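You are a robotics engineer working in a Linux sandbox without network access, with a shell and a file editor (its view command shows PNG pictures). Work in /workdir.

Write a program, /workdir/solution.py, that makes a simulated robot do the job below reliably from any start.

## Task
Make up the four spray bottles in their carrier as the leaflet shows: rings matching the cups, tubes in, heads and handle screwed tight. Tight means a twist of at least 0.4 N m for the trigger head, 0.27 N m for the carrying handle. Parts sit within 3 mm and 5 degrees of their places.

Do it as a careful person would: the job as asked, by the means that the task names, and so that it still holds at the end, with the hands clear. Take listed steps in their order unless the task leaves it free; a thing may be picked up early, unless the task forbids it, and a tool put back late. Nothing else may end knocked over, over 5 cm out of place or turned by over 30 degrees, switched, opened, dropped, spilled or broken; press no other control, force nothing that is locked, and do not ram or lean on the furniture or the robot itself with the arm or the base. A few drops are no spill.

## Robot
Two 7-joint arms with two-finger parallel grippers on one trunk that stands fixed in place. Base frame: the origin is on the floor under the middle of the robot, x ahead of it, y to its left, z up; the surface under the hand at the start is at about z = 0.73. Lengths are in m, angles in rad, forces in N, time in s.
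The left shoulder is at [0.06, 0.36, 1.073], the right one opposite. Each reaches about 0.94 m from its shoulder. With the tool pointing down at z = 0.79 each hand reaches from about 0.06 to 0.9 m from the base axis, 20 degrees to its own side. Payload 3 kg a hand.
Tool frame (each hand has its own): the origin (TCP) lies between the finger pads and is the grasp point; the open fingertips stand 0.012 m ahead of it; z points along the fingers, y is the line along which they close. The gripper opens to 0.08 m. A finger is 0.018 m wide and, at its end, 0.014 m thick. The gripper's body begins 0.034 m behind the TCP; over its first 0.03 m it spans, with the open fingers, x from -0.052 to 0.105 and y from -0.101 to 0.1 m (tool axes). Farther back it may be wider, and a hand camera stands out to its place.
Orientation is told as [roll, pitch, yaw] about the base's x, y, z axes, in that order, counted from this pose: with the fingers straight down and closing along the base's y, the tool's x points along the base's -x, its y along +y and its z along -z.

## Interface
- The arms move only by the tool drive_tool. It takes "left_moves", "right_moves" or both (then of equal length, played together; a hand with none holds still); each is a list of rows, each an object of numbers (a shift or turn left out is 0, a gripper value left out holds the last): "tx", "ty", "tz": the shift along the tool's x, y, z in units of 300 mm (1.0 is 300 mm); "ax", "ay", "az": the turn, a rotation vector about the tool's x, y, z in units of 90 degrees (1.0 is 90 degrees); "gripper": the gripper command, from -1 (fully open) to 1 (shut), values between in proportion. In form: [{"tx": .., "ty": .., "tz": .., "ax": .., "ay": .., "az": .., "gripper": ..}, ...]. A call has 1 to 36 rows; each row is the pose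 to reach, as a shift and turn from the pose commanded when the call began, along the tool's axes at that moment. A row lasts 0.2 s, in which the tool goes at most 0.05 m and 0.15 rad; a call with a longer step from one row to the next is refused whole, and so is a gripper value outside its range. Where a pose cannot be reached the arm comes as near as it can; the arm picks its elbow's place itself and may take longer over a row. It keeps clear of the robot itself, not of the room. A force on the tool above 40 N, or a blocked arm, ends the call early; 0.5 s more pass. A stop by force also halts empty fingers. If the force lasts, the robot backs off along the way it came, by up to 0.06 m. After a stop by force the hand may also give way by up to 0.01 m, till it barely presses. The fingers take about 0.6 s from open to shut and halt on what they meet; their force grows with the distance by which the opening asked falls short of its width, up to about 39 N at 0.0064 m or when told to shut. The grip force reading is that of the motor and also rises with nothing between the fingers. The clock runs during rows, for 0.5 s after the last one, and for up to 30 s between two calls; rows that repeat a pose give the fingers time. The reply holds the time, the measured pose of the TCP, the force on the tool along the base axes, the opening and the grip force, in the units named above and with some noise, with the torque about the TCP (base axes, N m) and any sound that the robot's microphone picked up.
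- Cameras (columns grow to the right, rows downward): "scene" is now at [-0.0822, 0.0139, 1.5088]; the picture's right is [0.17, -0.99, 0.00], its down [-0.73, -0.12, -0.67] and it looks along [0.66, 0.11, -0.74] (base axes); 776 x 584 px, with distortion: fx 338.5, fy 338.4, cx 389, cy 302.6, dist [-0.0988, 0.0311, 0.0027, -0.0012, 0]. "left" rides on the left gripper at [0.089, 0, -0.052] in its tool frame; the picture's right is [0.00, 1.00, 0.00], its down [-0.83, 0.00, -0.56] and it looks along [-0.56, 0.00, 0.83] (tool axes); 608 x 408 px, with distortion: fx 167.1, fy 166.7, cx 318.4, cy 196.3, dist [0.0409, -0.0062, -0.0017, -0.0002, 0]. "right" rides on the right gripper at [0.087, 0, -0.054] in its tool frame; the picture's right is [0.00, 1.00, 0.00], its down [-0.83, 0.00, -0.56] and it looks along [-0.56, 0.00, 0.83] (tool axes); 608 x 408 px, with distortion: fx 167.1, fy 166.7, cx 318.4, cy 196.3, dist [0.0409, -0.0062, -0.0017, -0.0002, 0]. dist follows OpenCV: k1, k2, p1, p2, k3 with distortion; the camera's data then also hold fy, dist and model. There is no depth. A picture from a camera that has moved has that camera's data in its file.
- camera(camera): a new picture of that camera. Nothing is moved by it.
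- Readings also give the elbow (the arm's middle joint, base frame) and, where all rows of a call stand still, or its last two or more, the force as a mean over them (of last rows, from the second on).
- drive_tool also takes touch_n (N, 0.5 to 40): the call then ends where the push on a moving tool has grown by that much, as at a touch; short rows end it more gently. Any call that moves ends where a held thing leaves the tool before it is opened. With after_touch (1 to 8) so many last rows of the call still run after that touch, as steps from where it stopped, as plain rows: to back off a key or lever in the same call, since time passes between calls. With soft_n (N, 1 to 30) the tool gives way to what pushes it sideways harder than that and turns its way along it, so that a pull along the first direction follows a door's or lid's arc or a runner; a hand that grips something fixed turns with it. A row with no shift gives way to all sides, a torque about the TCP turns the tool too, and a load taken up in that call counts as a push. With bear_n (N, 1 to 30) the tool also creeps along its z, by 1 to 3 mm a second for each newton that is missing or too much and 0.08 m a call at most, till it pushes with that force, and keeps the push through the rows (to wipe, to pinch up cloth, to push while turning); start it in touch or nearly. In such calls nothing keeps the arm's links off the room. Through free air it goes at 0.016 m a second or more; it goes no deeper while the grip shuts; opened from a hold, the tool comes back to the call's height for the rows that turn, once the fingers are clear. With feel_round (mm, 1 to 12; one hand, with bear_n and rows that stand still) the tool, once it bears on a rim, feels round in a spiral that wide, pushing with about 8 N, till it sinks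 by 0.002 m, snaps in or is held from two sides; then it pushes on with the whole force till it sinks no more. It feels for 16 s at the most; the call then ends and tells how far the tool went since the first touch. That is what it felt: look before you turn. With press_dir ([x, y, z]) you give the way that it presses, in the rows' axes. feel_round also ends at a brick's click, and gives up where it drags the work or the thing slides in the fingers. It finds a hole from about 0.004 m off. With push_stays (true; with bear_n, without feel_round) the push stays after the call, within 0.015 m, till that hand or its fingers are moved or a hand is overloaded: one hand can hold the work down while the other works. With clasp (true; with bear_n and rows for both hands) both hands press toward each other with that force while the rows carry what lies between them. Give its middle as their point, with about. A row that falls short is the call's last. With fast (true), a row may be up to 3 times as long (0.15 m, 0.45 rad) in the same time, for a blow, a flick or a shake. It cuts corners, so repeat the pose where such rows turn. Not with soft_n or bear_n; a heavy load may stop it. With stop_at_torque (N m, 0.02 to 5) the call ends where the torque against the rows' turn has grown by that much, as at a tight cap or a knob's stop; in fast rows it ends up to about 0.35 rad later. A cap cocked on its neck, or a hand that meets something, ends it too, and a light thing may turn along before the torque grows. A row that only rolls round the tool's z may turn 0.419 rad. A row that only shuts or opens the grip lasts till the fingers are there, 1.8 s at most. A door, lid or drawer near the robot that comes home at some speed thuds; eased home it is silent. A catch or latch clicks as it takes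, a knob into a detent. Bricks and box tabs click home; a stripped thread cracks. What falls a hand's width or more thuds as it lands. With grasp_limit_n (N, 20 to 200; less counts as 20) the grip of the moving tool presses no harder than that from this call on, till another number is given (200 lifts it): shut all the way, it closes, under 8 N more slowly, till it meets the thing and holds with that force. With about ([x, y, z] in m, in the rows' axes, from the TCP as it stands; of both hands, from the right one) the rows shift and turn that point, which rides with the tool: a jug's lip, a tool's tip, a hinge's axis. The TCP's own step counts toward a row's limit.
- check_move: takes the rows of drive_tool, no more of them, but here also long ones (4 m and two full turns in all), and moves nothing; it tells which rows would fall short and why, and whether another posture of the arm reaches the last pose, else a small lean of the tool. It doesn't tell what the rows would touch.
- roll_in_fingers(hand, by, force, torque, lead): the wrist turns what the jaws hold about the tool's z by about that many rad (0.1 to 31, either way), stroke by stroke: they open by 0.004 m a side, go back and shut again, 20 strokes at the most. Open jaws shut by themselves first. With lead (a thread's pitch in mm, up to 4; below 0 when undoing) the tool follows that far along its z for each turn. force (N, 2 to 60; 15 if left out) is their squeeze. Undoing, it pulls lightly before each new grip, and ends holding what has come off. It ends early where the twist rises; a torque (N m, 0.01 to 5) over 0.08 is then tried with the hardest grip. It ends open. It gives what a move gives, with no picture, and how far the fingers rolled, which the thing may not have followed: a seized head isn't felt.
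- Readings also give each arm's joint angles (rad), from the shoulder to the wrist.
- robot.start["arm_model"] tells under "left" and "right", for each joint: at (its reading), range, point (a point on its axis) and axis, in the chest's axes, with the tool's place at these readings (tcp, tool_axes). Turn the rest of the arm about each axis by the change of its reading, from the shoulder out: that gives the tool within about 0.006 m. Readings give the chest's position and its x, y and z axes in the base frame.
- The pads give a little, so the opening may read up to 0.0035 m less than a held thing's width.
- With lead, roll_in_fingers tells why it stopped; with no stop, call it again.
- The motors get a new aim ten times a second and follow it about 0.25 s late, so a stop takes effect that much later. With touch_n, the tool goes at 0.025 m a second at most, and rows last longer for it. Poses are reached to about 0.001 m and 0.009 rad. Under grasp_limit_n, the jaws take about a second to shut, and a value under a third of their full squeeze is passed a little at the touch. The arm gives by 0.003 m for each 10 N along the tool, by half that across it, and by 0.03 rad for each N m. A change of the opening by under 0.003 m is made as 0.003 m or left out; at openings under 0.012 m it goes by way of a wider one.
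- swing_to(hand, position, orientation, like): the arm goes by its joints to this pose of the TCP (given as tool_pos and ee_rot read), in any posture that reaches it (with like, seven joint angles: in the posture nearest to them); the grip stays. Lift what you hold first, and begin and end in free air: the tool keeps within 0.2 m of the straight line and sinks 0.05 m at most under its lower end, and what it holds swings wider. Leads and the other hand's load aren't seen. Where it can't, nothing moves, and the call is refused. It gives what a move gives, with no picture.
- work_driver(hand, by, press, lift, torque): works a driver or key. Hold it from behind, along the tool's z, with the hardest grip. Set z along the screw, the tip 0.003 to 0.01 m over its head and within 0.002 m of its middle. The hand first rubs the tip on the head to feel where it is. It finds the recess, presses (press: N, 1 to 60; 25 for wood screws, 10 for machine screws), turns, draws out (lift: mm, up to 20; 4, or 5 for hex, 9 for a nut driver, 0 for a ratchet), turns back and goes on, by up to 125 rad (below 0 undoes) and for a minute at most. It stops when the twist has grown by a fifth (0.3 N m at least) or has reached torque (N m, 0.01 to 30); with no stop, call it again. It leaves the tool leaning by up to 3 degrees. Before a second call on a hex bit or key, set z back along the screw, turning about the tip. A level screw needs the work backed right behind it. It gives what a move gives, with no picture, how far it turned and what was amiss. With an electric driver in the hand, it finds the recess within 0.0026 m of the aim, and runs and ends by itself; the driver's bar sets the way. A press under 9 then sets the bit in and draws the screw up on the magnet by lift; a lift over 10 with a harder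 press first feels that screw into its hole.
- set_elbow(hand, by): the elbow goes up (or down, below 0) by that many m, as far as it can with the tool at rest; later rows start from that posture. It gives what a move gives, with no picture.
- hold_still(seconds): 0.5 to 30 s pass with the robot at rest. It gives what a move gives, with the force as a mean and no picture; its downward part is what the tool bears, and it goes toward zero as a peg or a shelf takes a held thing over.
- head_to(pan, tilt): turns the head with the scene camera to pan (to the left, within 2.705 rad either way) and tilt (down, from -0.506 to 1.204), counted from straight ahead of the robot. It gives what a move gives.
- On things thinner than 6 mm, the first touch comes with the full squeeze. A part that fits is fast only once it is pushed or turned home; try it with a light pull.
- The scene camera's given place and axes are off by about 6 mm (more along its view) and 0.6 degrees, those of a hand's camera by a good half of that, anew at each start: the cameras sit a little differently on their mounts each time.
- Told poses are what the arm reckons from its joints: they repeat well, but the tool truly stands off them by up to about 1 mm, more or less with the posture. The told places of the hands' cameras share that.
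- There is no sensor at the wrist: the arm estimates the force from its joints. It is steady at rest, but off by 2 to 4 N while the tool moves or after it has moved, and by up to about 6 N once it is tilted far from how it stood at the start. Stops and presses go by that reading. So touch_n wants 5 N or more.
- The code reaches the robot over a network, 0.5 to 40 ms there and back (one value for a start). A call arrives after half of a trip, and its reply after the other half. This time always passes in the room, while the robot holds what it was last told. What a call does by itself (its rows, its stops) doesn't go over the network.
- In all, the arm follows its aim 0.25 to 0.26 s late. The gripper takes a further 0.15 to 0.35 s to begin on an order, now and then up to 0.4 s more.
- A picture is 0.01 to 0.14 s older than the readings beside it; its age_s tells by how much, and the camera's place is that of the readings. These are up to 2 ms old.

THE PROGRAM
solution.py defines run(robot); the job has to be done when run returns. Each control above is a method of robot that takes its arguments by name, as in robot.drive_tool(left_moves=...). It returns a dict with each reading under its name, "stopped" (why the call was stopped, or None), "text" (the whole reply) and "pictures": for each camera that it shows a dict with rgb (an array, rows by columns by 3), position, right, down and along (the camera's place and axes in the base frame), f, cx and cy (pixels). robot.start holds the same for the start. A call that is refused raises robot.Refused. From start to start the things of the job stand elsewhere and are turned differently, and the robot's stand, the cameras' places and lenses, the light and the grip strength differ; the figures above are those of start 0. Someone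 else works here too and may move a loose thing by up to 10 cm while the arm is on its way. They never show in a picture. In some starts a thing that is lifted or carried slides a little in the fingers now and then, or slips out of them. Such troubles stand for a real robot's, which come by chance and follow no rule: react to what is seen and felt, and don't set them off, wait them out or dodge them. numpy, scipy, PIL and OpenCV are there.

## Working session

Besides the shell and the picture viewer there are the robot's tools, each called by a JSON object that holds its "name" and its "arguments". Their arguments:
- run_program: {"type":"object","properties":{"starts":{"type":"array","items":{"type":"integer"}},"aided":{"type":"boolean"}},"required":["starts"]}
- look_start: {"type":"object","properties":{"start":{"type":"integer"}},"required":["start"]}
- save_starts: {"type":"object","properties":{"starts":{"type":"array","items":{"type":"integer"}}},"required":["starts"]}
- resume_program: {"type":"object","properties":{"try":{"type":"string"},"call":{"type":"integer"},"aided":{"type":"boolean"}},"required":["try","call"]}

Start 0 reads:
t: 0.0
left_tool_pos: [0.5387, 0.3428, 1.0174]
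left_ee_rot: [0.0, 0.0, 0.0]
left_ft_force: [0.0, 0.0, 0.0]
left_torque: [0.0, 0.0, 0.0]
left_finger_gap: 0.0799
left_grip_force: 0.1
left_joint angles: [0.016, -0.138, 0.019, 2.377, 0.003, 0.902, 0.033]
left_elbow: [0.0979, 0.3579, 1.3968]
right_tool_pos: [0.6456, -0.1033, 1.0647]
right_ee_rot: [0.0, 0.0, 0.0]
right_ft_force: [0.0, 0.0, 0.0]
right_torque: [0.0, 0.0, 0.0]
right_finger_gap: 0.0799
right_grip_force: 0.1
right_joint angles: [0.33, 0.284, 0.094, 1.709, -0.028, 1.15, 0.431]
right_elbow: [0.216, -0.2988, 1.353]
chest position: [0.0, -0.0001, 1.0731]
chest axes: [[1.0, 0.0, 0.0], [0.0, 1.0, 0.0], [0.0, 0.0, 1.0]]
head pan, tilt: [0.169, 0.834]
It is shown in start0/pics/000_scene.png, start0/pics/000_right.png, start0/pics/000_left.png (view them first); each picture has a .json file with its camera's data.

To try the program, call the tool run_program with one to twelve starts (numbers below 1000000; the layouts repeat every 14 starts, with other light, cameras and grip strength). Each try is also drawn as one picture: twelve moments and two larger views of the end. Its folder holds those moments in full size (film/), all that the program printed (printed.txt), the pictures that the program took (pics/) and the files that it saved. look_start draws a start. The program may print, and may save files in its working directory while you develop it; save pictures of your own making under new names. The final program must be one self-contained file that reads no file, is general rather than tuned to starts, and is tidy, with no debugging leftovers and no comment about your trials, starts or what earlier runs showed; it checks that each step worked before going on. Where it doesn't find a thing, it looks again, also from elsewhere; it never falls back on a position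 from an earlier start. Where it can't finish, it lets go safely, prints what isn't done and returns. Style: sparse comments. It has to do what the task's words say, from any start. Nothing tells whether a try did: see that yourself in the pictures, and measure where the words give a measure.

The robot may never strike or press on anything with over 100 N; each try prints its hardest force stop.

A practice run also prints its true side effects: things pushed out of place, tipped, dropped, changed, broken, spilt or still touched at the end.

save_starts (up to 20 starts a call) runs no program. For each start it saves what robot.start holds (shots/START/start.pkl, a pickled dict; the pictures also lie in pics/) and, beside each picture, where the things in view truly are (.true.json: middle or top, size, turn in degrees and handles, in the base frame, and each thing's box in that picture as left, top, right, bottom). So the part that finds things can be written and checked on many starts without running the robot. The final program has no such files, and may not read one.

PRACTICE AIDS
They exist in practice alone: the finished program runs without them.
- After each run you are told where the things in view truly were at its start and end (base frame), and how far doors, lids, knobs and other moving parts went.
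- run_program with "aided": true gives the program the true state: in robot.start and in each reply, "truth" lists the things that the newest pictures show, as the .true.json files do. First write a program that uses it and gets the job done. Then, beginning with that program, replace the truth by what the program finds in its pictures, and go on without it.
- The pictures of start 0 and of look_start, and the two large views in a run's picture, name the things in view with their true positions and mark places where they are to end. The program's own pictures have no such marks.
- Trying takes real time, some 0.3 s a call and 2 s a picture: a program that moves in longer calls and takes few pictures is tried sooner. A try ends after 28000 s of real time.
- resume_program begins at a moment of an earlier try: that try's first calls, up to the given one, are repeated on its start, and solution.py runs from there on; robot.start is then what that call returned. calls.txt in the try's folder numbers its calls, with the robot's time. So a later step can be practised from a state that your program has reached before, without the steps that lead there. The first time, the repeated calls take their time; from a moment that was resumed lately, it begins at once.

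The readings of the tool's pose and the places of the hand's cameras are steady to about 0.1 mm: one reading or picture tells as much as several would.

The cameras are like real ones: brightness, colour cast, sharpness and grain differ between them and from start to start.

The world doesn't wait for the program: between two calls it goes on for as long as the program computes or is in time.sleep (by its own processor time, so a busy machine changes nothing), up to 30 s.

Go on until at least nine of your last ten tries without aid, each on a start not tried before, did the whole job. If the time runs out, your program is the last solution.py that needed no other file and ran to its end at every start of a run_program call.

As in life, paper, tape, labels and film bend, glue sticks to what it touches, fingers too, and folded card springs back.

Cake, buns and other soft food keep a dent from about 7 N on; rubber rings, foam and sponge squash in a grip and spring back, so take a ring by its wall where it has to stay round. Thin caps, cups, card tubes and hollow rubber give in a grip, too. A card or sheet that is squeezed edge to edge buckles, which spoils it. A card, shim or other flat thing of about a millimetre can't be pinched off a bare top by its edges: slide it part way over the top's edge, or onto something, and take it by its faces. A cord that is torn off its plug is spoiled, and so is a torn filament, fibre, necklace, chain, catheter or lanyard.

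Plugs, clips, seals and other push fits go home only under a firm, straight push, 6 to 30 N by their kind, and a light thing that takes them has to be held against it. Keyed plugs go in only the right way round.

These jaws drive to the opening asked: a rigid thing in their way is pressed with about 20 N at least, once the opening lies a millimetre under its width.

```bash
cd /workdir; ls -laR . | head -50; cat start0/pics/*.json; nproc; free -g; python3 --version; pip list 2>/dev/null
```

```text
.:
total 16
drwxr-xr-x  4 agent agent 4096 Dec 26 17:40 .
drwxr-xr-x 22 root  root  4096 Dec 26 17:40 ..
drwxr-xr-x  2 agent agent 4096 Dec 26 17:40 pics
drwxr-xr-x  3 agent agent 4096 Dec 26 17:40 start0

./pics:
total 8
drwxr-xr-x 2 agent agent 4096 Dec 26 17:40 .
drwxr-xr-x 4 agent agent 4096 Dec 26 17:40 ..

./start0:
total 12
drwxr-xr-x 3 agent agent 4096 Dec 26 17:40 .
drwxr-xr-x 4 agent agent 4096 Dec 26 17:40 ..
drwxr-xr-x 2 agent agent 4096 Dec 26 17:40 pics

./start0/pics:
total 1148
drwxr-xr-x 2 agent agent   4096 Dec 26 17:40 .
drwxr-xr-x 3 agent agent   4096 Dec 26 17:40 ..
-rw-r--r-- 1 agent agent    276 Jan  1  1970 000_left.json
-rw-r--r-- 1 agent agent 299614 Jan  1  1970 000_left.png
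-rw-r--r-- 1 agent agent    277 Jan  1  1970 000_right.json
-rw-r--r-- 1 agent agent 298646 Jan  1  1970 000_right.png
-rw-r--r-- 1 agent agent    275 Jan  1  1970 000_scene.json
-rw-r--r-- 1 agent agent 550061 Jan  1  1970 000_scene.png
{"position": [0.4488, 0.3422, 1.0694], "right": [-0.0008, 1.0, -0.0003], "down": [0.8267, 0.0009, 0.5627], "along": [0.5627, 0.0002, -0.8267], "f": 167.1, "cx": 318.4, "cy": 196.3, "fy": 166.7, "dist": [0.0409, -0.0062, -0.0017, -0.0002, 0], "model": "radial", "age_s": 0.044}{"position": [0.5588, -0.1032, 1.1186], "right": [-0.0008, 1.0, -0.0004], "down": [0.8269, 0.0009, 0.5623], "along": [0.5623, 0.0001, -0.8269], "f": 167.1, "cx": 318.4, "cy": 196.3, "fy": 166.7, "dist": [0.0409, -0.0062, -0.0017, -0.0002, 0], "model": "radial", "age_s": 0.039}{"position": [-0.0822, 0.0139, 1.5088], "right": [0.1677, -0.9858, 0.0], "down": [-0.73, -0.1242, -0.672], "along": [0.6625, 0.1127, -0.7405], "f": 338.5, "cx": 389.0, "cy": 302.6, "fy": 338.4, "dist": [-0.0988, 0.0311, 0.0027, -0.0012, 0], "model": "radial", "age_s": 0.019}2
               total        used        free      shared  buff/cache   available
Mem:               3           0           3           0           0           3
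Swap:              0           0           0
Python 3.13.15
```

View /workdir/start0/pics/000_scene.png

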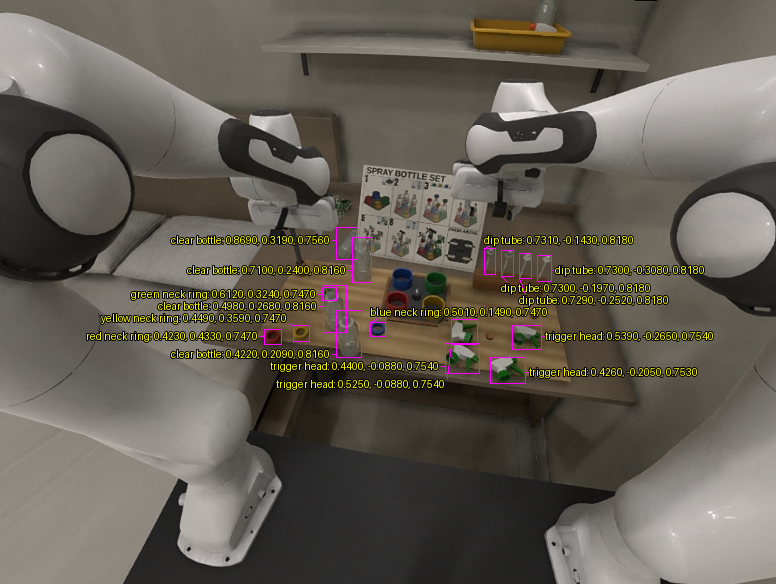

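View /workdir/start0/pics/000_right.png

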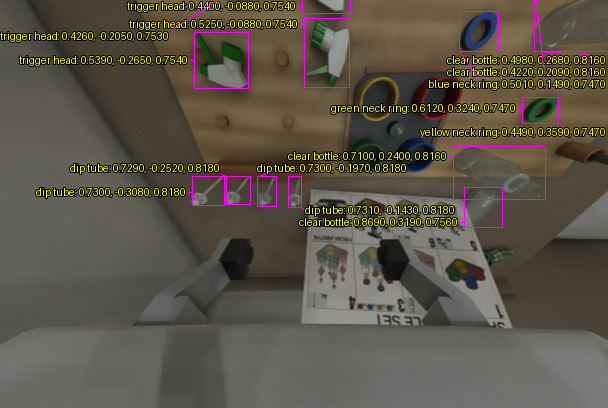

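View /workdir/start0/pics/000_left.png

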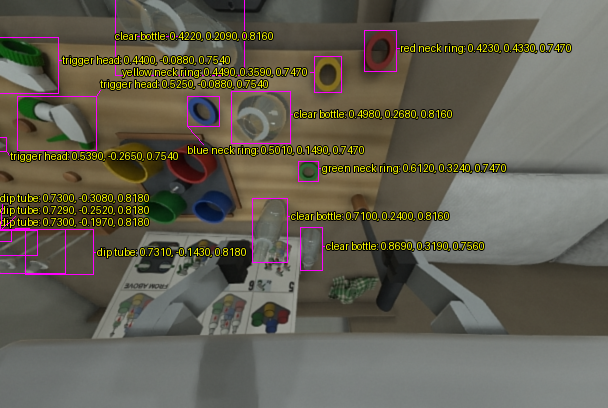

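{"name": "save_starts", "arguments": {"starts": [0,1,2,3,4,5,6,7,8,9,10,11,12,13]}}

```text
shots/0: start.pkl, pics/000_scene.true.json, pics/000_right.true.json, pics/000_left.true.json
shots/1: start.pkl, pics/000_scene.true.json, pics/000_right.true.json, pics/000_left.true.json
shots/2: start.pkl, pics/000_scene.true.json, pics/000_right.true.json, pics/000_left.true.json
shots/3: start.pkl, pics/000_scene.true.json, pics/000_right.true.json, pics/000_left.true.json
shots/4: start.pkl, pics/000_scene.true.json, pics/000_right.true.json, pics/000_left.true.json
shots/5: start.pkl, pics/000_scene.true.json, pics/000_right.true.json, pics/000_left.true.json
shots/6: start.pkl, pics/000_scene.true.json, pics/000_right.true.json, pics/000_left.true.json
shots/7: start.pkl, pics/000_scene.true.json, pics/000_right.true.json, pics/000_left.true.json
shots/8: start.pkl, pics/000_scene.true.json, pics/000_right.true.json, pics/000_left.true.json
shots/9: start.pkl, pics/000_scene.true.json, pics/000_right.true.json, pics/000_left.true.json
shots/10: start.pkl, pics/000_scene.true.json, pics/000_right.true.json, pics/000_left.true.json
shots/11: start.pkl, pics/000_scene.true.json, pics/000_right.true.json, pics/000_left.true.json
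shots/12: start.pkl, pics/000_scene.true.json, pics/000_right.true.json, pics/000_left.true.json
shots/13: start.pkl, pics/000_scene.true.json, pics/000_right.true.json, pics/000_left.true.json
```

{"name": "look_start", "arguments": {"start": 1}}

```text
t: 0.0
left_tool_pos: [0.5273, 0.4102, 1.0499]
left_ee_rot: [0.0, 0.0, 0.0]
left_ft_force: [0.0, 0.0, 0.0]
left_torque: [0.0, 0.0, 0.0]
left_finger_gap: 0.08
left_grip_force: 0.1
left_joint angles: [-0.147, -0.206, 0.04, 2.36, 0.009, 0.988, -0.113]
left_elbow: [0.0761, 0.359, 1.399]
right_tool_pos: [0.6393, -0.1344, 1.0787]
right_ee_rot: [0.0, 0.0, 0.0]
right_ft_force: [0.0, 0.0, 0.0]
right_torque: [0.0, 0.0, 0.0]
right_finger_gap: 0.08
right_grip_force: 0.1
right_joint angles: [0.311, 0.218, 0.066, 1.765, -0.016, 1.161, 0.38]
right_elbow: [0.2, -0.3093, 1.3642]
chest position: [0.0001, 0.0, 1.073]
chest axes: [[1.0, 0.0004, 0.0], [-0.0004, 1.0, 0.0], [0.0, 0.0, 1.0]]
head pan, tilt: [0.106, 0.787]
pictures: runs/002_start1/pics/000_scene.png, runs/002_start1/pics/000_right.png, runs/002_start1/pics/000_left.png
```

View /workdir/runs/002_start1/pics/000_scene.png

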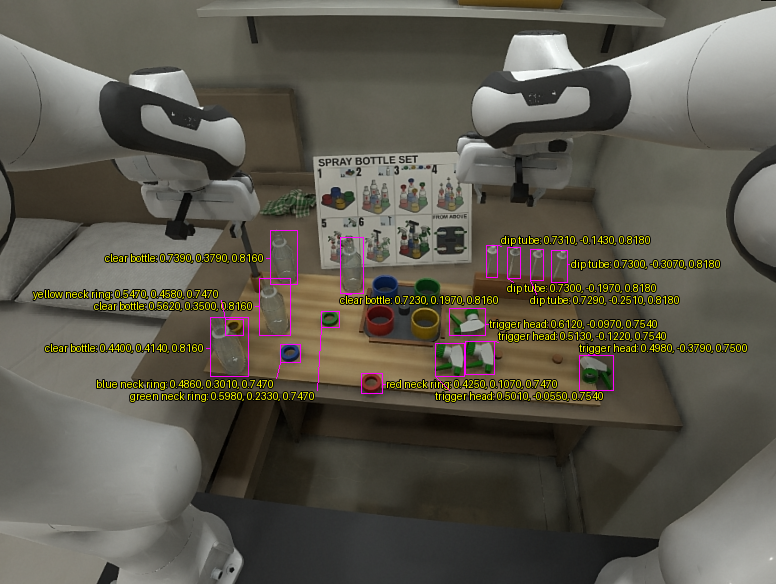

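```bash
cd /workdir; mkdir -p dev; cat > dev/mont.py <<'E'
import cv2,json,numpy as np
ims=[]
for s in range(14):
    im=cv2.imread(f'shots/{s}/pics/000_scene.png')
    t=json.load(open(f'shots/{s}/pics/000_scene.true.json'))['things']
    b=np.array([x['box'] for x in t]); cx=(b[:,0].min()+b[:,2].max())//2; cy=(b[:,1].min()+b[:,3].max())//2-30
    x0=max(0,min(776-480,cx-240)); y0=max(0,min(584-300,cy-150))
    c=im[y0:y0+300,x0:x0+480].copy()
    cv2.putText(c,str(s),(5,25),0,1,(0,255,255),2)
    ims.append(c)
ims.append(ims[0]*0)
cv2.imwrite('dev/m1.png',np.vstack([np.hstack(ims[i*3:i*3+3]) for i in range(5)]))
for s in range(14):
    th={}
    for cam in ['scene','left','right']:
        for x in json.load(open(f'shots/{s}/pics/000_{cam}.true.json'))['things']:
            th[(x['name'],tuple(x['centre']))]=x
    print('---',s)
    for k in sorted(th):
        x=th[k]; print('  ',x['name'],x['centre'],x['size'],x['yaw'],x['tilt'],{a:b for a,b in x.items() if a not in('name','centre','size','yaw','tilt','box','foot_top_z')})
E
python3 dev/mont.py > dev/things.txt; head -75 dev/things.txt; awk '{print $1,$2,$3}' dev/things.txt | sed 's/\[.*//' | sort | uniq -c | grep -v -- ---
```

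```text
Traceback (most recent call last):
  File "/workdir/dev/mont.py", line 6, in <module>
    b=np.array([x['box'] for x in t]); cx=(b[:,0].min()+b[:,2].max())//2; cy=(b[:,1].min()+b[:,3].max())//2-30
                ~^^^^^^^
KeyError: 'box'
```

View /workdir/dev/m1.png

```text
The path /workdir/dev/m1.png does not exist. Please provide a valid path.
```

```bash
cd /workdir; sed -i "s/for x in t\])/for x in t if 'box' in x])/" dev/mont.py; python3 dev/mont.py > dev/things.txt; head -75 dev/things.txt; awk '{print $1,$2,$3}' dev/things.txt | sed 's/\[.*//' | sort | uniq -c | grep -v -- ---
```

```text
--- 0
   blue neck ring [0.501, 0.149, 0.747] [0.042, 0.042, 0.013] -127.0 0 {}
   clear bottle [0.422, 0.209, 0.816] [0.054, 0.054, 0.15] 177.0 0 {}
   clear bottle [0.498, 0.268, 0.816] [0.054, 0.054, 0.15] 179.0 0 {}
   clear bottle [0.71, 0.24, 0.816] [0.054, 0.054, 0.15] -90.0 0 {}
   clear bottle [0.869, 0.319, 0.756] [0.054, 0.054, 0.15] -97.0 90 {}
   dip tube [0.729, -0.252, 0.818] [0.023, 0.023, 0.154] -90.0 1 {}
   dip tube [0.73, -0.308, 0.818] [0.023, 0.023, 0.154] -90.0 0 {}
   dip tube [0.73, -0.197, 0.818] [0.023, 0.023, 0.154] -90.0 0 {}
   dip tube [0.731, -0.143, 0.818] [0.023, 0.023, 0.154] -90.0 1 {}
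   green neck ring [0.612, 0.324, 0.747] [0.042, 0.042, 0.013] -129.0 0 {}
   red neck ring [0.423, 0.433, 0.747] [0.042, 0.042, 0.013] 9.0 0 {}
   trigger head [0.426, -0.205, 0.753] [0.079, 0.032, 0.06] 106.0 96 {}
   trigger head [0.44, -0.088, 0.754] [0.079, 0.032, 0.06] 53.0 99 {}
   trigger head [0.525, -0.088, 0.754] [0.079, 0.032, 0.06] 158.0 99 {}
   trigger head [0.539, -0.265, 0.754] [0.079, 0.032, 0.06] 69.0 99 {}
   yellow neck ring [0.449, 0.359, 0.747] [0.042, 0.042, 0.013] 85.0 0 {}
--- 1
   blue neck ring [0.486, 0.301, 0.747] [0.042, 0.042, 0.013] 41.0 0 {}
   clear bottle [0.44, 0.414, 0.816] [0.054, 0.054, 0.15] 85.0 0 {}
   clear bottle [0.562, 0.35, 0.816] [0.054, 0.054, 0.15] -83.0 0 {}
   clear bottle [0.723, 0.197, 0.816] [0.054, 0.054, 0.15] 59.0 0 {}
   clear bottle [0.739, 0.379, 0.816] [0.054, 0.054, 0.15] -169.0 0 {}
   dip tube [0.729, -0.251, 0.818] [0.023, 0.023, 0.154] -90.0 1 {}
   dip tube [0.73, -0.307, 0.818] [0.023, 0.023, 0.154] -90.0 0 {}
   dip tube [0.73, -0.197, 0.818] [0.023, 0.023, 0.154] -90.0 0 {}
   dip tube [0.731, -0.143, 0.818] [0.023, 0.023, 0.154] -90.0 1 {}
   green neck ring [0.598, 0.233, 0.747] [0.042, 0.042, 0.013] 32.0 0 {}
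   red neck ring [0.425, 0.107, 0.747] [0.042, 0.042, 0.013] -72.0 0 {}
   trigger head [0.498, -0.379, 0.75] [0.079, 0.032, 0.06] 72.0 97 {}
   trigger head [0.501, -0.055, 0.754] [0.079, 0.032, 0.06] -7.0 99 {}
   trigger head [0.513, -0.122, 0.754] [0.079, 0.032, 0.06] -7.0 99 {}
   trigger head [0.612, -0.097, 0.754] [0.079, 0.032, 0.06] -79.0 99 {}
   yellow neck ring [0.547, 0.458, 0.747] [0.042, 0.042, 0.013] 74.0 0 {}
--- 2
   blue neck ring [0.49, 0.492, 0.745] [0.042, 0.042, 0.013] -96.0 26 {}
   clear bottle [0.483, 0.228, 0.816] [0.054, 0.054, 0.15] -105.0 0 {}
   clear bottle [0.583, 0.333, 0.816] [0.054, 0.054, 0.15] -54.0 0 {}
   clear bottle [0.641, 0.21, 0.816] [0.054, 0.054, 0.15] -105.0 0 {}
   clear bottle [0.829, 0.426, 0.757] [0.054, 0.054, 0.15] -84.0 90 {}
   dip tube [0.679, -0.252, 0.818] [0.023, 0.023, 0.154] -90.0 1 {}
   dip tube [0.68, -0.308, 0.818] [0.023, 0.023, 0.154] -90.0 0 {}
   dip tube [0.68, -0.197, 0.818] [0.023, 0.023, 0.154] -90.0 0 {}
   dip tube [0.681, -0.143, 0.818] [0.023, 0.023, 0.154] -90.0 1 {}
   green neck ring [0.359, 0.404, 0.744] [0.042, 0.042, 0.013] 5.0 22 {}
   red neck ring [0.415, 0.514, 0.736] [0.042, 0.042, 0.013] 67.0 0 {}
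   trigger head [0.455, 0.035, 0.754] [0.079, 0.032, 0.06] -3.0 92 {}
   trigger head [0.489, -0.262, 0.754] [0.079, 0.032, 0.06] 112.0 99 {}
   trigger head [0.539, -0.398, 0.746] [0.079, 0.032, 0.06] -66.0 97 {}
   trigger head [0.547, -0.099, 0.754] [0.079, 0.032, 0.06] -36.0 99 {}
   yellow neck ring [0.364, 0.273, 0.745] [0.042, 0.042, 0.013] -99.0 27 {}
--- 3
   blue neck ring [0.512, 0.237, 0.744] [0.042, 0.042, 0.013] 27.0 24 {}
   clear bottle [0.523, 0.058, 0.816] [0.054, 0.054, 0.15] -59.0 0 {}
   clear bottle [0.763, 0.281, 0.816] [0.054, 0.054, 0.15] 81.0 0 {}
   clear bottle [0.824, 0.1, 0.816] [0.054, 0.054, 0.15] -123.0 0 {}
   clear bottle [0.906, 0.245, 0.805] [0.054, 0.054, 0.15] 5.0 0 {}
   dip tube [0.83, -0.408, 0.818] [0.023, 0.023, 0.154] -90.0 0 {}
   dip tube [0.83, -0.352, 0.818] [0.023, 0.023, 0.154] -90.0 0 {}
   dip tube [0.83, -0.297, 0.818] [0.023, 0.023, 0.154] -90.0 0 {}
   dip tube [0.831, -0.243, 0.818] [0.023, 0.023, 0.154] -90.0 1 {}
   green neck ring [0.663, 0.282, 0.747] [0.042, 0.042, 0.013] 43.0 0 {}
   red neck ring [0.737, 0.156, 0.747] [0.042, 0.042, 0.013] -134.0 0 {}
   trigger head [0.538, -0.425, 0.754] [0.079, 0.032, 0.06] 0.0 99 {}
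   trigger head [0.552, -0.095, 0.754] [0.079, 0.032, 0.06] -93.0 99 {}
   trigger head [0.662, -0.45, 0.754] [0.079, 0.032, 0.06] -117.0 99 {}
   trigger head [0.753, -0.333, 0.754] [0.079, 0.032, 0.06] 34.0 99 {}
   yellow neck ring [0.666, 0.357, 0.747] [0.042, 0.042, 0.013] -58.0 0 {}
--- 4
   blue neck ring [0.462, 0.061, 0.747] [0.042, 0.042, 0.013] 156.0 0 {}
   clear bottle [0.486, 0.31, 0.816] [0.054, 0.054, 0.15] -176.0 0 {}
   clear bottle [0.583, 0.365, 0.816] [0.054, 0.054, 0.15] 179.0 0 {}
   clear bottle [0.678, 0.236, 0.816] [0.054, 0.054, 0.15] 32.0 0 {}
   clear bottle [0.789, 0.362, 0.805] [0.054, 0.054, 0.15] -55.0 0 {}
   dip tube [0.729, -0.301, 0.818] [0.023, 0.023, 0.154] -90.0 1 {}
     14 blue neck ring
     56 clear bottle 
     56 dip tube 
     14 green neck ring
     14 red neck ring
     56 trigger head 
     14 yellow neck ring
```

View /workdir/dev/m1.png

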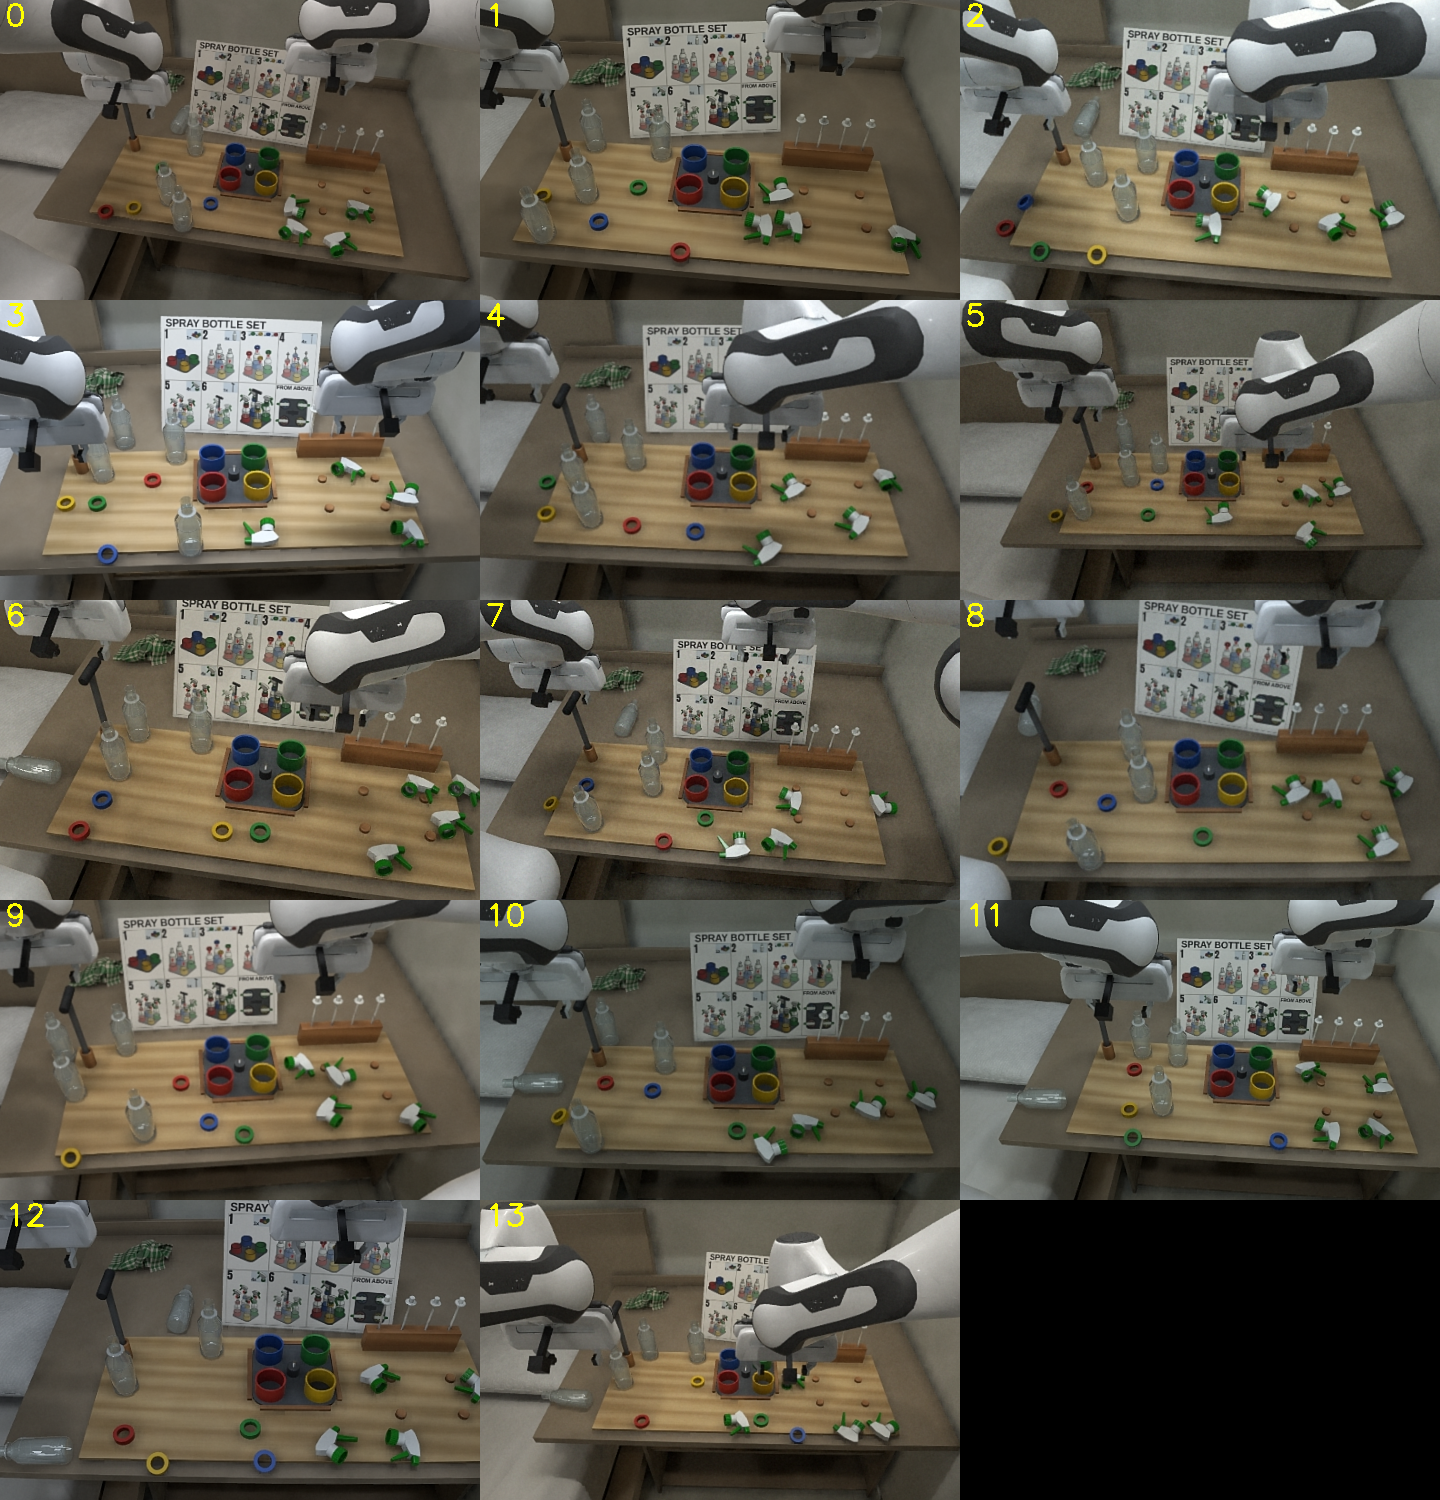

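```bash
cd /workdir; sed -n 69,240p dev/things.txt | grep -v "dip tube" | awk '{$0=$0} {gsub(/\[0.0(42|54|79), [0-9., ]*\]/,""); gsub(/\{\}/,""); print}'; grep -A9 -- --- dev/things.txt | grep "dip tube" | awk 'NR%4==1'; python3 - <<'E'
import pickle,json
for s in range(14):
    d=pickle.load(open(f'shots/{s}/start.pkl','rb'))
    print(s,d['left_tool_pos'],d['right_tool_pos'],d['head pan, tilt'],d['chest position'],[(c,p['f'],p['rgb'].shape[:2]) for c,p in d['pictures'].items()],d['pictures']['scene']['position'])
    for cam in ['scene']:
        for x in json.load(open(f'shots/{s}/pics/000_{cam}.true.json'))['things']:
            if 'box' not in x: print('   nobox',x)
E
```

```text
--- 4
   blue neck ring [0.462, 0.061, 0.747]  156.0 0 
   clear bottle [0.486, 0.31, 0.816]  -176.0 0 
   clear bottle [0.583, 0.365, 0.816]  179.0 0 
   clear bottle [0.678, 0.236, 0.816]  32.0 0 
   clear bottle [0.789, 0.362, 0.805]  -55.0 0 
   green neck ring [0.606, 0.462, 0.736]  -3.0 0 
   red neck ring [0.472, 0.21, 0.747]  -177.0 0 
   trigger head [0.423, -0.092, 0.752]  -61.0 108 
   trigger head [0.499, -0.306, 0.754]  -47.0 99 
   trigger head [0.602, -0.163, 0.754]  -62.0 99 
   trigger head [0.644, -0.429, 0.75]  95.0 90 
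   yellow neck ring [0.495, 0.424, 0.747]  -54.0 0 
--- 5
   blue neck ring [0.651, 0.175, 0.747]  77.0 0 
   clear bottle [0.537, 0.378, 0.816]  75.0 0 
   clear bottle [0.67, 0.259, 0.816]  94.0 0 
   clear bottle [0.73, 0.174, 0.816]  -82.0 0 
   clear bottle [0.843, 0.303, 0.805]  120.0 0 
   green neck ring [0.531, 0.188, 0.747]  -176.0 0 
   red neck ring [0.638, 0.396, 0.747]  -21.0 0 
   trigger head [0.464, -0.266, 0.749]  123.0 84 
   trigger head [0.529, -0.015, 0.754]  -87.0 99 
   trigger head [0.603, -0.283, 0.754]  31.0 99 
   trigger head [0.634, -0.383, 0.754]  -79.0 99 
   yellow neck ring [0.532, 0.464, 0.736]  97.0 0 
--- 6
   blue neck ring [0.465, 0.394, 0.747]  -40.0 0 
   clear bottle [0.521, 0.597, 0.757]  177.0 90 
   clear bottle [0.55, 0.383, 0.816]  -74.0 0 
   clear bottle [0.663, 0.216, 0.816]  136.0 0 
   clear bottle [0.675, 0.376, 0.816]  -104.0 0 
   green neck ring [0.435, 0.048, 0.747]  93.0 0 
   red neck ring [0.38, 0.413, 0.747]  -47.0 0 
   trigger head [0.408, -0.207, 0.754]  97.0 99 
   trigger head [0.512, -0.344, 0.754]  96.0 99 
   trigger head [0.599, -0.288, 0.755]  57.0 99 
   trigger head [0.615, -0.395, 0.75]  48.0 107 
   yellow neck ring [0.425, 0.124, 0.747]  -163.0 0 
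--- 7
   blue neck ring [0.484, 0.421, 0.747]  -44.0 0 
   clear bottle [0.364, 0.361, 0.816]  170.0 0 
   clear bottle [0.489, 0.23, 0.816]  -41.0 0 
   clear bottle [0.61, 0.24, 0.816]  -90.0 0 
   clear bottle [0.774, 0.374, 0.757]  87.0 90 
   green neck ring [0.406, 0.075, 0.747]  -91.0 0 
   red neck ring [0.33, 0.17, 0.747]  108.0 0 
   trigger head [0.333, -0.002, 0.753]  -83.0 102 
   trigger head [0.348, -0.111, 0.754]  49.0 99 
   trigger head [0.479, -0.142, 0.754]  -20.0 99 
   trigger head [0.501, -0.4, 0.748]  -176.0 86 
   yellow neck ring [0.414, 0.5, 0.743]  -97.0 18 
--- 8
   blue neck ring [0.412, 0.237, 0.747]  160.0 0 
   clear bottle [0.274, 0.249, 0.816]  17.0 0 
   clear bottle [0.44, 0.152, 0.816]  85.0 0 
   clear bottle [0.56, 0.19, 0.816]  -90.0 0 
   clear bottle [0.709, 0.496, 0.757]  -80.0 90 
   green neck ring [0.326, 0.018, 0.747]  100.0 0 
   red neck ring [0.45, 0.358, 0.747]  167.0 0 
   trigger head [0.308, -0.356, 0.754]  -76.0 99 
   trigger head [0.435, -0.268, 0.754]  -1.0 99 
   trigger head [0.442, -0.184, 0.754]  -70.0 99 
   trigger head [0.476, -0.45, 0.744]  -54.0 99 
   yellow neck ring [0.303, 0.463, 0.736]  104.0 0 
--- 9
   blue neck ring [0.431, -0.01, 0.747]  -112.0 0 
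   clear bottle [0.413, 0.136, 0.816]  113.0 0 
   clear bottle [0.539, 0.312, 0.816]  -77.0 0 
   clear bottle [0.681, 0.364, 0.805]  -116.0 0 
   clear bottle [0.684, 0.198, 0.816]  134.0 0 
   green neck ring [0.392, -0.087, 0.747]  -21.0 0 
   red neck ring [0.552, 0.053, 0.747]  102.0 0 
   trigger head [0.406, -0.495, 0.754]  116.0 99 
   trigger head [0.435, -0.299, 0.757]  127.0 97 
   trigger head [0.551, -0.345, 0.757]  -167.0 97 
   trigger head [0.581, -0.248, 0.754]  11.0 99 
   yellow neck ring [0.361, 0.295, 0.744]  25.0 23 
--- 10
   blue neck ring [0.589, 0.183, 0.747]  -141.0 0 
   clear bottle [0.43, 0.299, 0.816]  -152.0 0 
   clear bottle [0.6, 0.497, 0.757]  0.0 90 
   clear bottle [0.675, 0.16, 0.816]  -90.0 0 
   clear bottle [0.788, 0.336, 0.805]  -89.0 0 
   green neck ring [0.471, -0.028, 0.747]  -103.0 0 
   red neck ring [0.612, 0.308, 0.747]  178.0 0 
   trigger head [0.431, -0.1, 0.754]  -163.0 99 
   trigger head [0.48, -0.187, 0.754]  67.0 99 
   trigger head [0.548, -0.348, 0.754]  -132.0 99 
   trigger head [0.584, -0.499, 0.749]  -124.0 91 
   yellow neck ring [0.505, 0.398, 0.743]  114.0 20 
--- 11
   blue neck ring [0.429, -0.134, 0.747]  104.0 0 
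   clear bottle [0.506, 0.49, 0.757]  -176.0 90 
   clear bottle [0.508, 0.155, 0.816]  -76.0 0 
   clear bottle [0.686, 0.137, 0.816]  57.0 0 
   clear bottle [0.71, 0.245, 0.816]  -90.0 0 
   green neck ring [0.415, 0.214, 0.745]  87.0 28 
   red neck ring [0.637, 0.255, 0.747]  -110.0 0 
   trigger head [0.457, -0.252, 0.754]  -21.0 99 
   trigger head [0.464, -0.375, 0.754]  35.0 99 
   trigger head [0.626, -0.42, 0.756]  -88.0 99 
   trigger head [0.664, -0.237, 0.754]  101.0 99 
   yellow neck ring [0.494, 0.239, 0.747]  92.0 0 
--- 12
   blue neck ring [0.366, -0.029, 0.746]  76.0 33 
   clear bottle [0.373, 0.426, 0.757]  1.0 90 
   clear bottle [0.547, 0.271, 0.816]  140.0 0 
   clear bottle [0.66, 0.09, 0.816]  -90.0 0 
   clear bottle [0.804, 0.174, 0.757]  -95.0 90 
   green neck ring [0.439, -0.001, 0.747]  138.0 0 
   red neck ring [0.421, 0.252, 0.747]  -170.0 0 
   trigger head [0.396, -0.299, 0.754]  -9.0 99 
   trigger head [0.399, -0.166, 0.754]  135.0 99 
   trigger head [0.552, -0.489, 0.754]  -44.0 99 
   trigger head [0.573, -0.284, 0.755]  112.0 99 
   yellow neck ring [0.359, 0.175, 0.744]  30.0 21 
--- 13
   blue neck ring [0.51, -0.138, 0.744]  -17.0 23 
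   clear bottle [0.623, 0.544, 0.757]  -5.0 90 
   clear bottle [0.696, 0.383, 0.816]  -65.0 0 
   clear bottle [0.822, 0.166, 0.816]  78.0 0 
   clear bottle [0.834, 0.33, 0.816]  108.0 0 
   green neck ring [0.557, -0.04, 0.747]  53.0 0 
   red neck ring [0.544, 0.294, 0.747]  -36.0 0 
   trigger head [0.527, -0.279, 0.758]  -126.0 116 
   trigger head [0.536, -0.375, 0.754]  -150.0 99 
   trigger head [0.539, 0.028, 0.754]  15.0 99 
   trigger head [0.71, -0.14, 0.754]  77.0 99 
   yellow neck ring [0.706, 0.154, 0.747]  -67.0 0 
   dip tube [0.729, -0.252, 0.818] [0.023, 0.023, 0.154] -90.0 1 {}
   dip tube [0.729, -0.251, 0.818] [0.023, 0.023, 0.154] -90.0 1 {}
   dip tube [0.679, -0.252, 0.818] [0.023, 0.023, 0.154] -90.0 1 {}
   dip tube [0.83, -0.408, 0.818] [0.023, 0.023, 0.154] -90.0 0 {}
   dip tube [0.729, -0.301, 0.818] [0.023, 0.023, 0.154] -90.0 1 {}
   dip tube [0.78, -0.358, 0.818] [0.023, 0.023, 0.154] -90.0 0 {}
   dip tube [0.68, -0.307, 0.818] [0.023, 0.023, 0.154] -90.0 0 {}
   dip tube [0.63, -0.307, 0.818] [0.023, 0.023, 0.154] -90.0 0 {}
   dip tube [0.58, -0.357, 0.818] [0.023, 0.023, 0.154] -90.0 0 {}
   dip tube [0.679, -0.401, 0.818] [0.023, 0.023, 0.154] -90.0 1 {}
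   dip tube [0.729, -0.351, 0.818] [0.023, 0.023, 0.154] -90.0 1 {}
   dip tube [0.729, -0.351, 0.818] [0.023, 0.023, 0.154] -90.0 1 {}
   dip tube [0.68, -0.458, 0.818] [0.023, 0.023, 0.154] -90.0 0 {}
   dip tube [0.829, -0.301, 0.818] [0.023, 0.023, 0.154] -90.0 1 {}
0 [0.5387, 0.3428, 1.0174] [0.6456, -0.1033, 1.0647] [0.169, 0.834] [0.0, -0.0001, 1.0731] [('scene', 338.5, (584, 776)), ('right', 167.1, (408, 608)), ('left', 167.1, (408, 608))] [-0.0822  0.0139  1.5088]
1 [0.5273, 0.4102, 1.0499] [0.6393, -0.1344, 1.0787] [0.106, 0.787] [0.0001, 0.0, 1.073] [('scene', 424.7, (584, 776)), ('right', 167.1, (408, 608)), ('left', 167.1, (408, 608))] [-0.079   0.0091  1.5128]
2 [0.4993, 0.4105, 0.9989] [0.4822, -0.0545, 1.0449] [0.098, 0.817] [-0.0, 0.0001, 1.0729] [('scene', 400.2, (584, 776)), ('right', 167.1, (408, 608)), ('left', 167.1, (408, 608))] [-0.0806  0.0082  1.5102]
3 [0.5202, 0.2749, 1.0124] [0.5743, -0.2758, 1.0199] [-0.037, 0.878] [-0.0001, 0.0002, 1.073] [('scene', 451.9, (584, 776)), ('right', 167.1, (408, 608)), ('left', 167.1, (408, 608))] [-0.0835 -0.003   1.5052]
4 [0.5227, 0.402, 1.0786] [0.4811, -0.0623, 1.0322] [0.033, 0.826] [0.0, 0.0002, 1.0729] [('scene', 402.2, (584, 776)), ('right', 167.1, (408, 608)), ('left', 167.1, (408, 608))] [-0.0806  0.0028  1.5096]
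5 [0.5451, 0.3085, 1.0806] [0.5149, -0.1129, 0.9905] [0.003, 0.796] [-0.0, -0.0002, 1.073] [('scene', 338.8, (584, 776)), ('right', 167.1, (408, 608)), ('left', 167.1, (408, 608))] [-7.910e-02  3.000e-04  1.512e+00]
   nobox {'name': 'dip tube', 'centre': [0.781, -0.193, 0.818], 'size': [0.023, 0.023, 0.154], 'yaw': -90.0, 'tilt': 1, 'foot_top_z': [0.741, 0.895]}
   nobox {'name': 'dip tube', 'centre': [0.78, -0.247, 0.818], 'size': [0.023, 0.023, 0.154], 'yaw': -90.0, 'tilt': 0, 'foot_top_z': [0.741, 0.895]}
   nobox {'name': 'dip tube', 'centre': [0.78, -0.302, 0.818], 'size': [0.023, 0.023, 0.154], 'yaw': -90.0, 'tilt': 0, 'foot_top_z': [0.741, 0.895]}
6 [0.5351, 0.3912, 1.0759] [0.5366, -0.0672, 0.9861] [0.143, 0.826] [-0.0002, 0.0, 1.073] [('scene', 449.4, (584, 776)), ('right', 167.1, (408, 608)), ('left', 167.1, (408, 608))] [-0.0815  0.0118  1.5095]
7 [0.5246, 0.4066, 1.0226] [0.6379, -0.0419, 1.0823] [0.105, 0.869] [0.0, 0.0001, 1.073] [('scene', 349.9, (584, 776)), ('right', 167.1, (408, 608)), ('left', 167.1, (408, 608))] [-0.0834  0.0084  1.506 ]
8 [0.5705, 0.3295, 1.0919] [0.4965, -0.1698, 1.0817] [0.009, 0.925] [0.0, -0.0001, 1.073] [('scene', 398.0, (584, 776)), ('right', 167.1, (408, 608)), ('left', 167.1, (408, 608))] [-8.6300e-02  7.0000e-04  1.5015e+00]
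9 [0.5549, 0.2734, 1.0735] [0.5074, -0.2006, 1.0629] [-0.056, 0.885] [-0.0, -0.0001, 1.0731] [('scene', 399.6, (584, 776)), ('right', 167.1, (408, 608)), ('left', 167.1, (408, 608))] [-0.084  -0.0045  1.5047]
10 [0.4782, 0.3271, 1.0841] [0.6085, -0.2229, 1.0859] [0.026, 0.808] [0.0001, -0.0002, 1.0729] [('scene', 403.2, (584, 776)), ('right', 167.1, (408, 608)), ('left', 167.1, (408, 608))] [-0.0797  0.0021  1.511 ]
11 [0.4977, 0.2115, 1.0624] [0.6066, -0.1775, 1.066] [0.08, 0.798] [-0.0001, 0.0001, 1.073] [('scene', 375.5, (584, 776)), ('right', 167.1, (408, 608)), ('left', 167.1, (408, 608))] [-0.0795  0.0068  1.5118]
12 [0.5498, 0.3517, 1.0744] [0.5481, -0.1275, 1.0869] [0.023, 0.853] [-0.0002, -0.0, 1.0731] [('scene', 455.5, (584, 776)), ('right', 167.1, (408, 608)), ('left', 167.1, (408, 608))] [-0.0822  0.0018  1.5071]
13 [0.4187, 0.3334, 1.0848] [0.4786, -0.0746, 1.0101] [0.03, 0.787] [-0.0001, -0.0, 1.0729] [('scene', 353.4, (584, 776)), ('right', 167.1, (408, 608)), ('left', 167.1, (408, 608))] [-0.0786  0.0025  1.5128]
   nobox {'name': 'dip tube', 'centre': [0.831, -0.193, 0.818], 'size': [0.023, 0.023, 0.154], 'yaw': -90.0, 'tilt': 1, 'foot_top_z': [0.741, 0.895]}
   nobox {'name': 'dip tube', 'centre': [0.83, -0.247, 0.818], 'size': [0.023, 0.023, 0.154], 'yaw': -90.0, 'tilt': 0, 'foot_top_z': [0.741, 0.895]}
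```

```bash
cd /workdir; python3 - <<'E'
import cv2
im=cv2.imread('shots/12/pics/000_scene.png'); print(im.shape)
cv2.imwrite('dev/a.png',cv2.resize(im,None,fx=2,fy=2,interpolation=cv2.INTER_CUBIC))
E
```

```text
(584, 776, 3)
```

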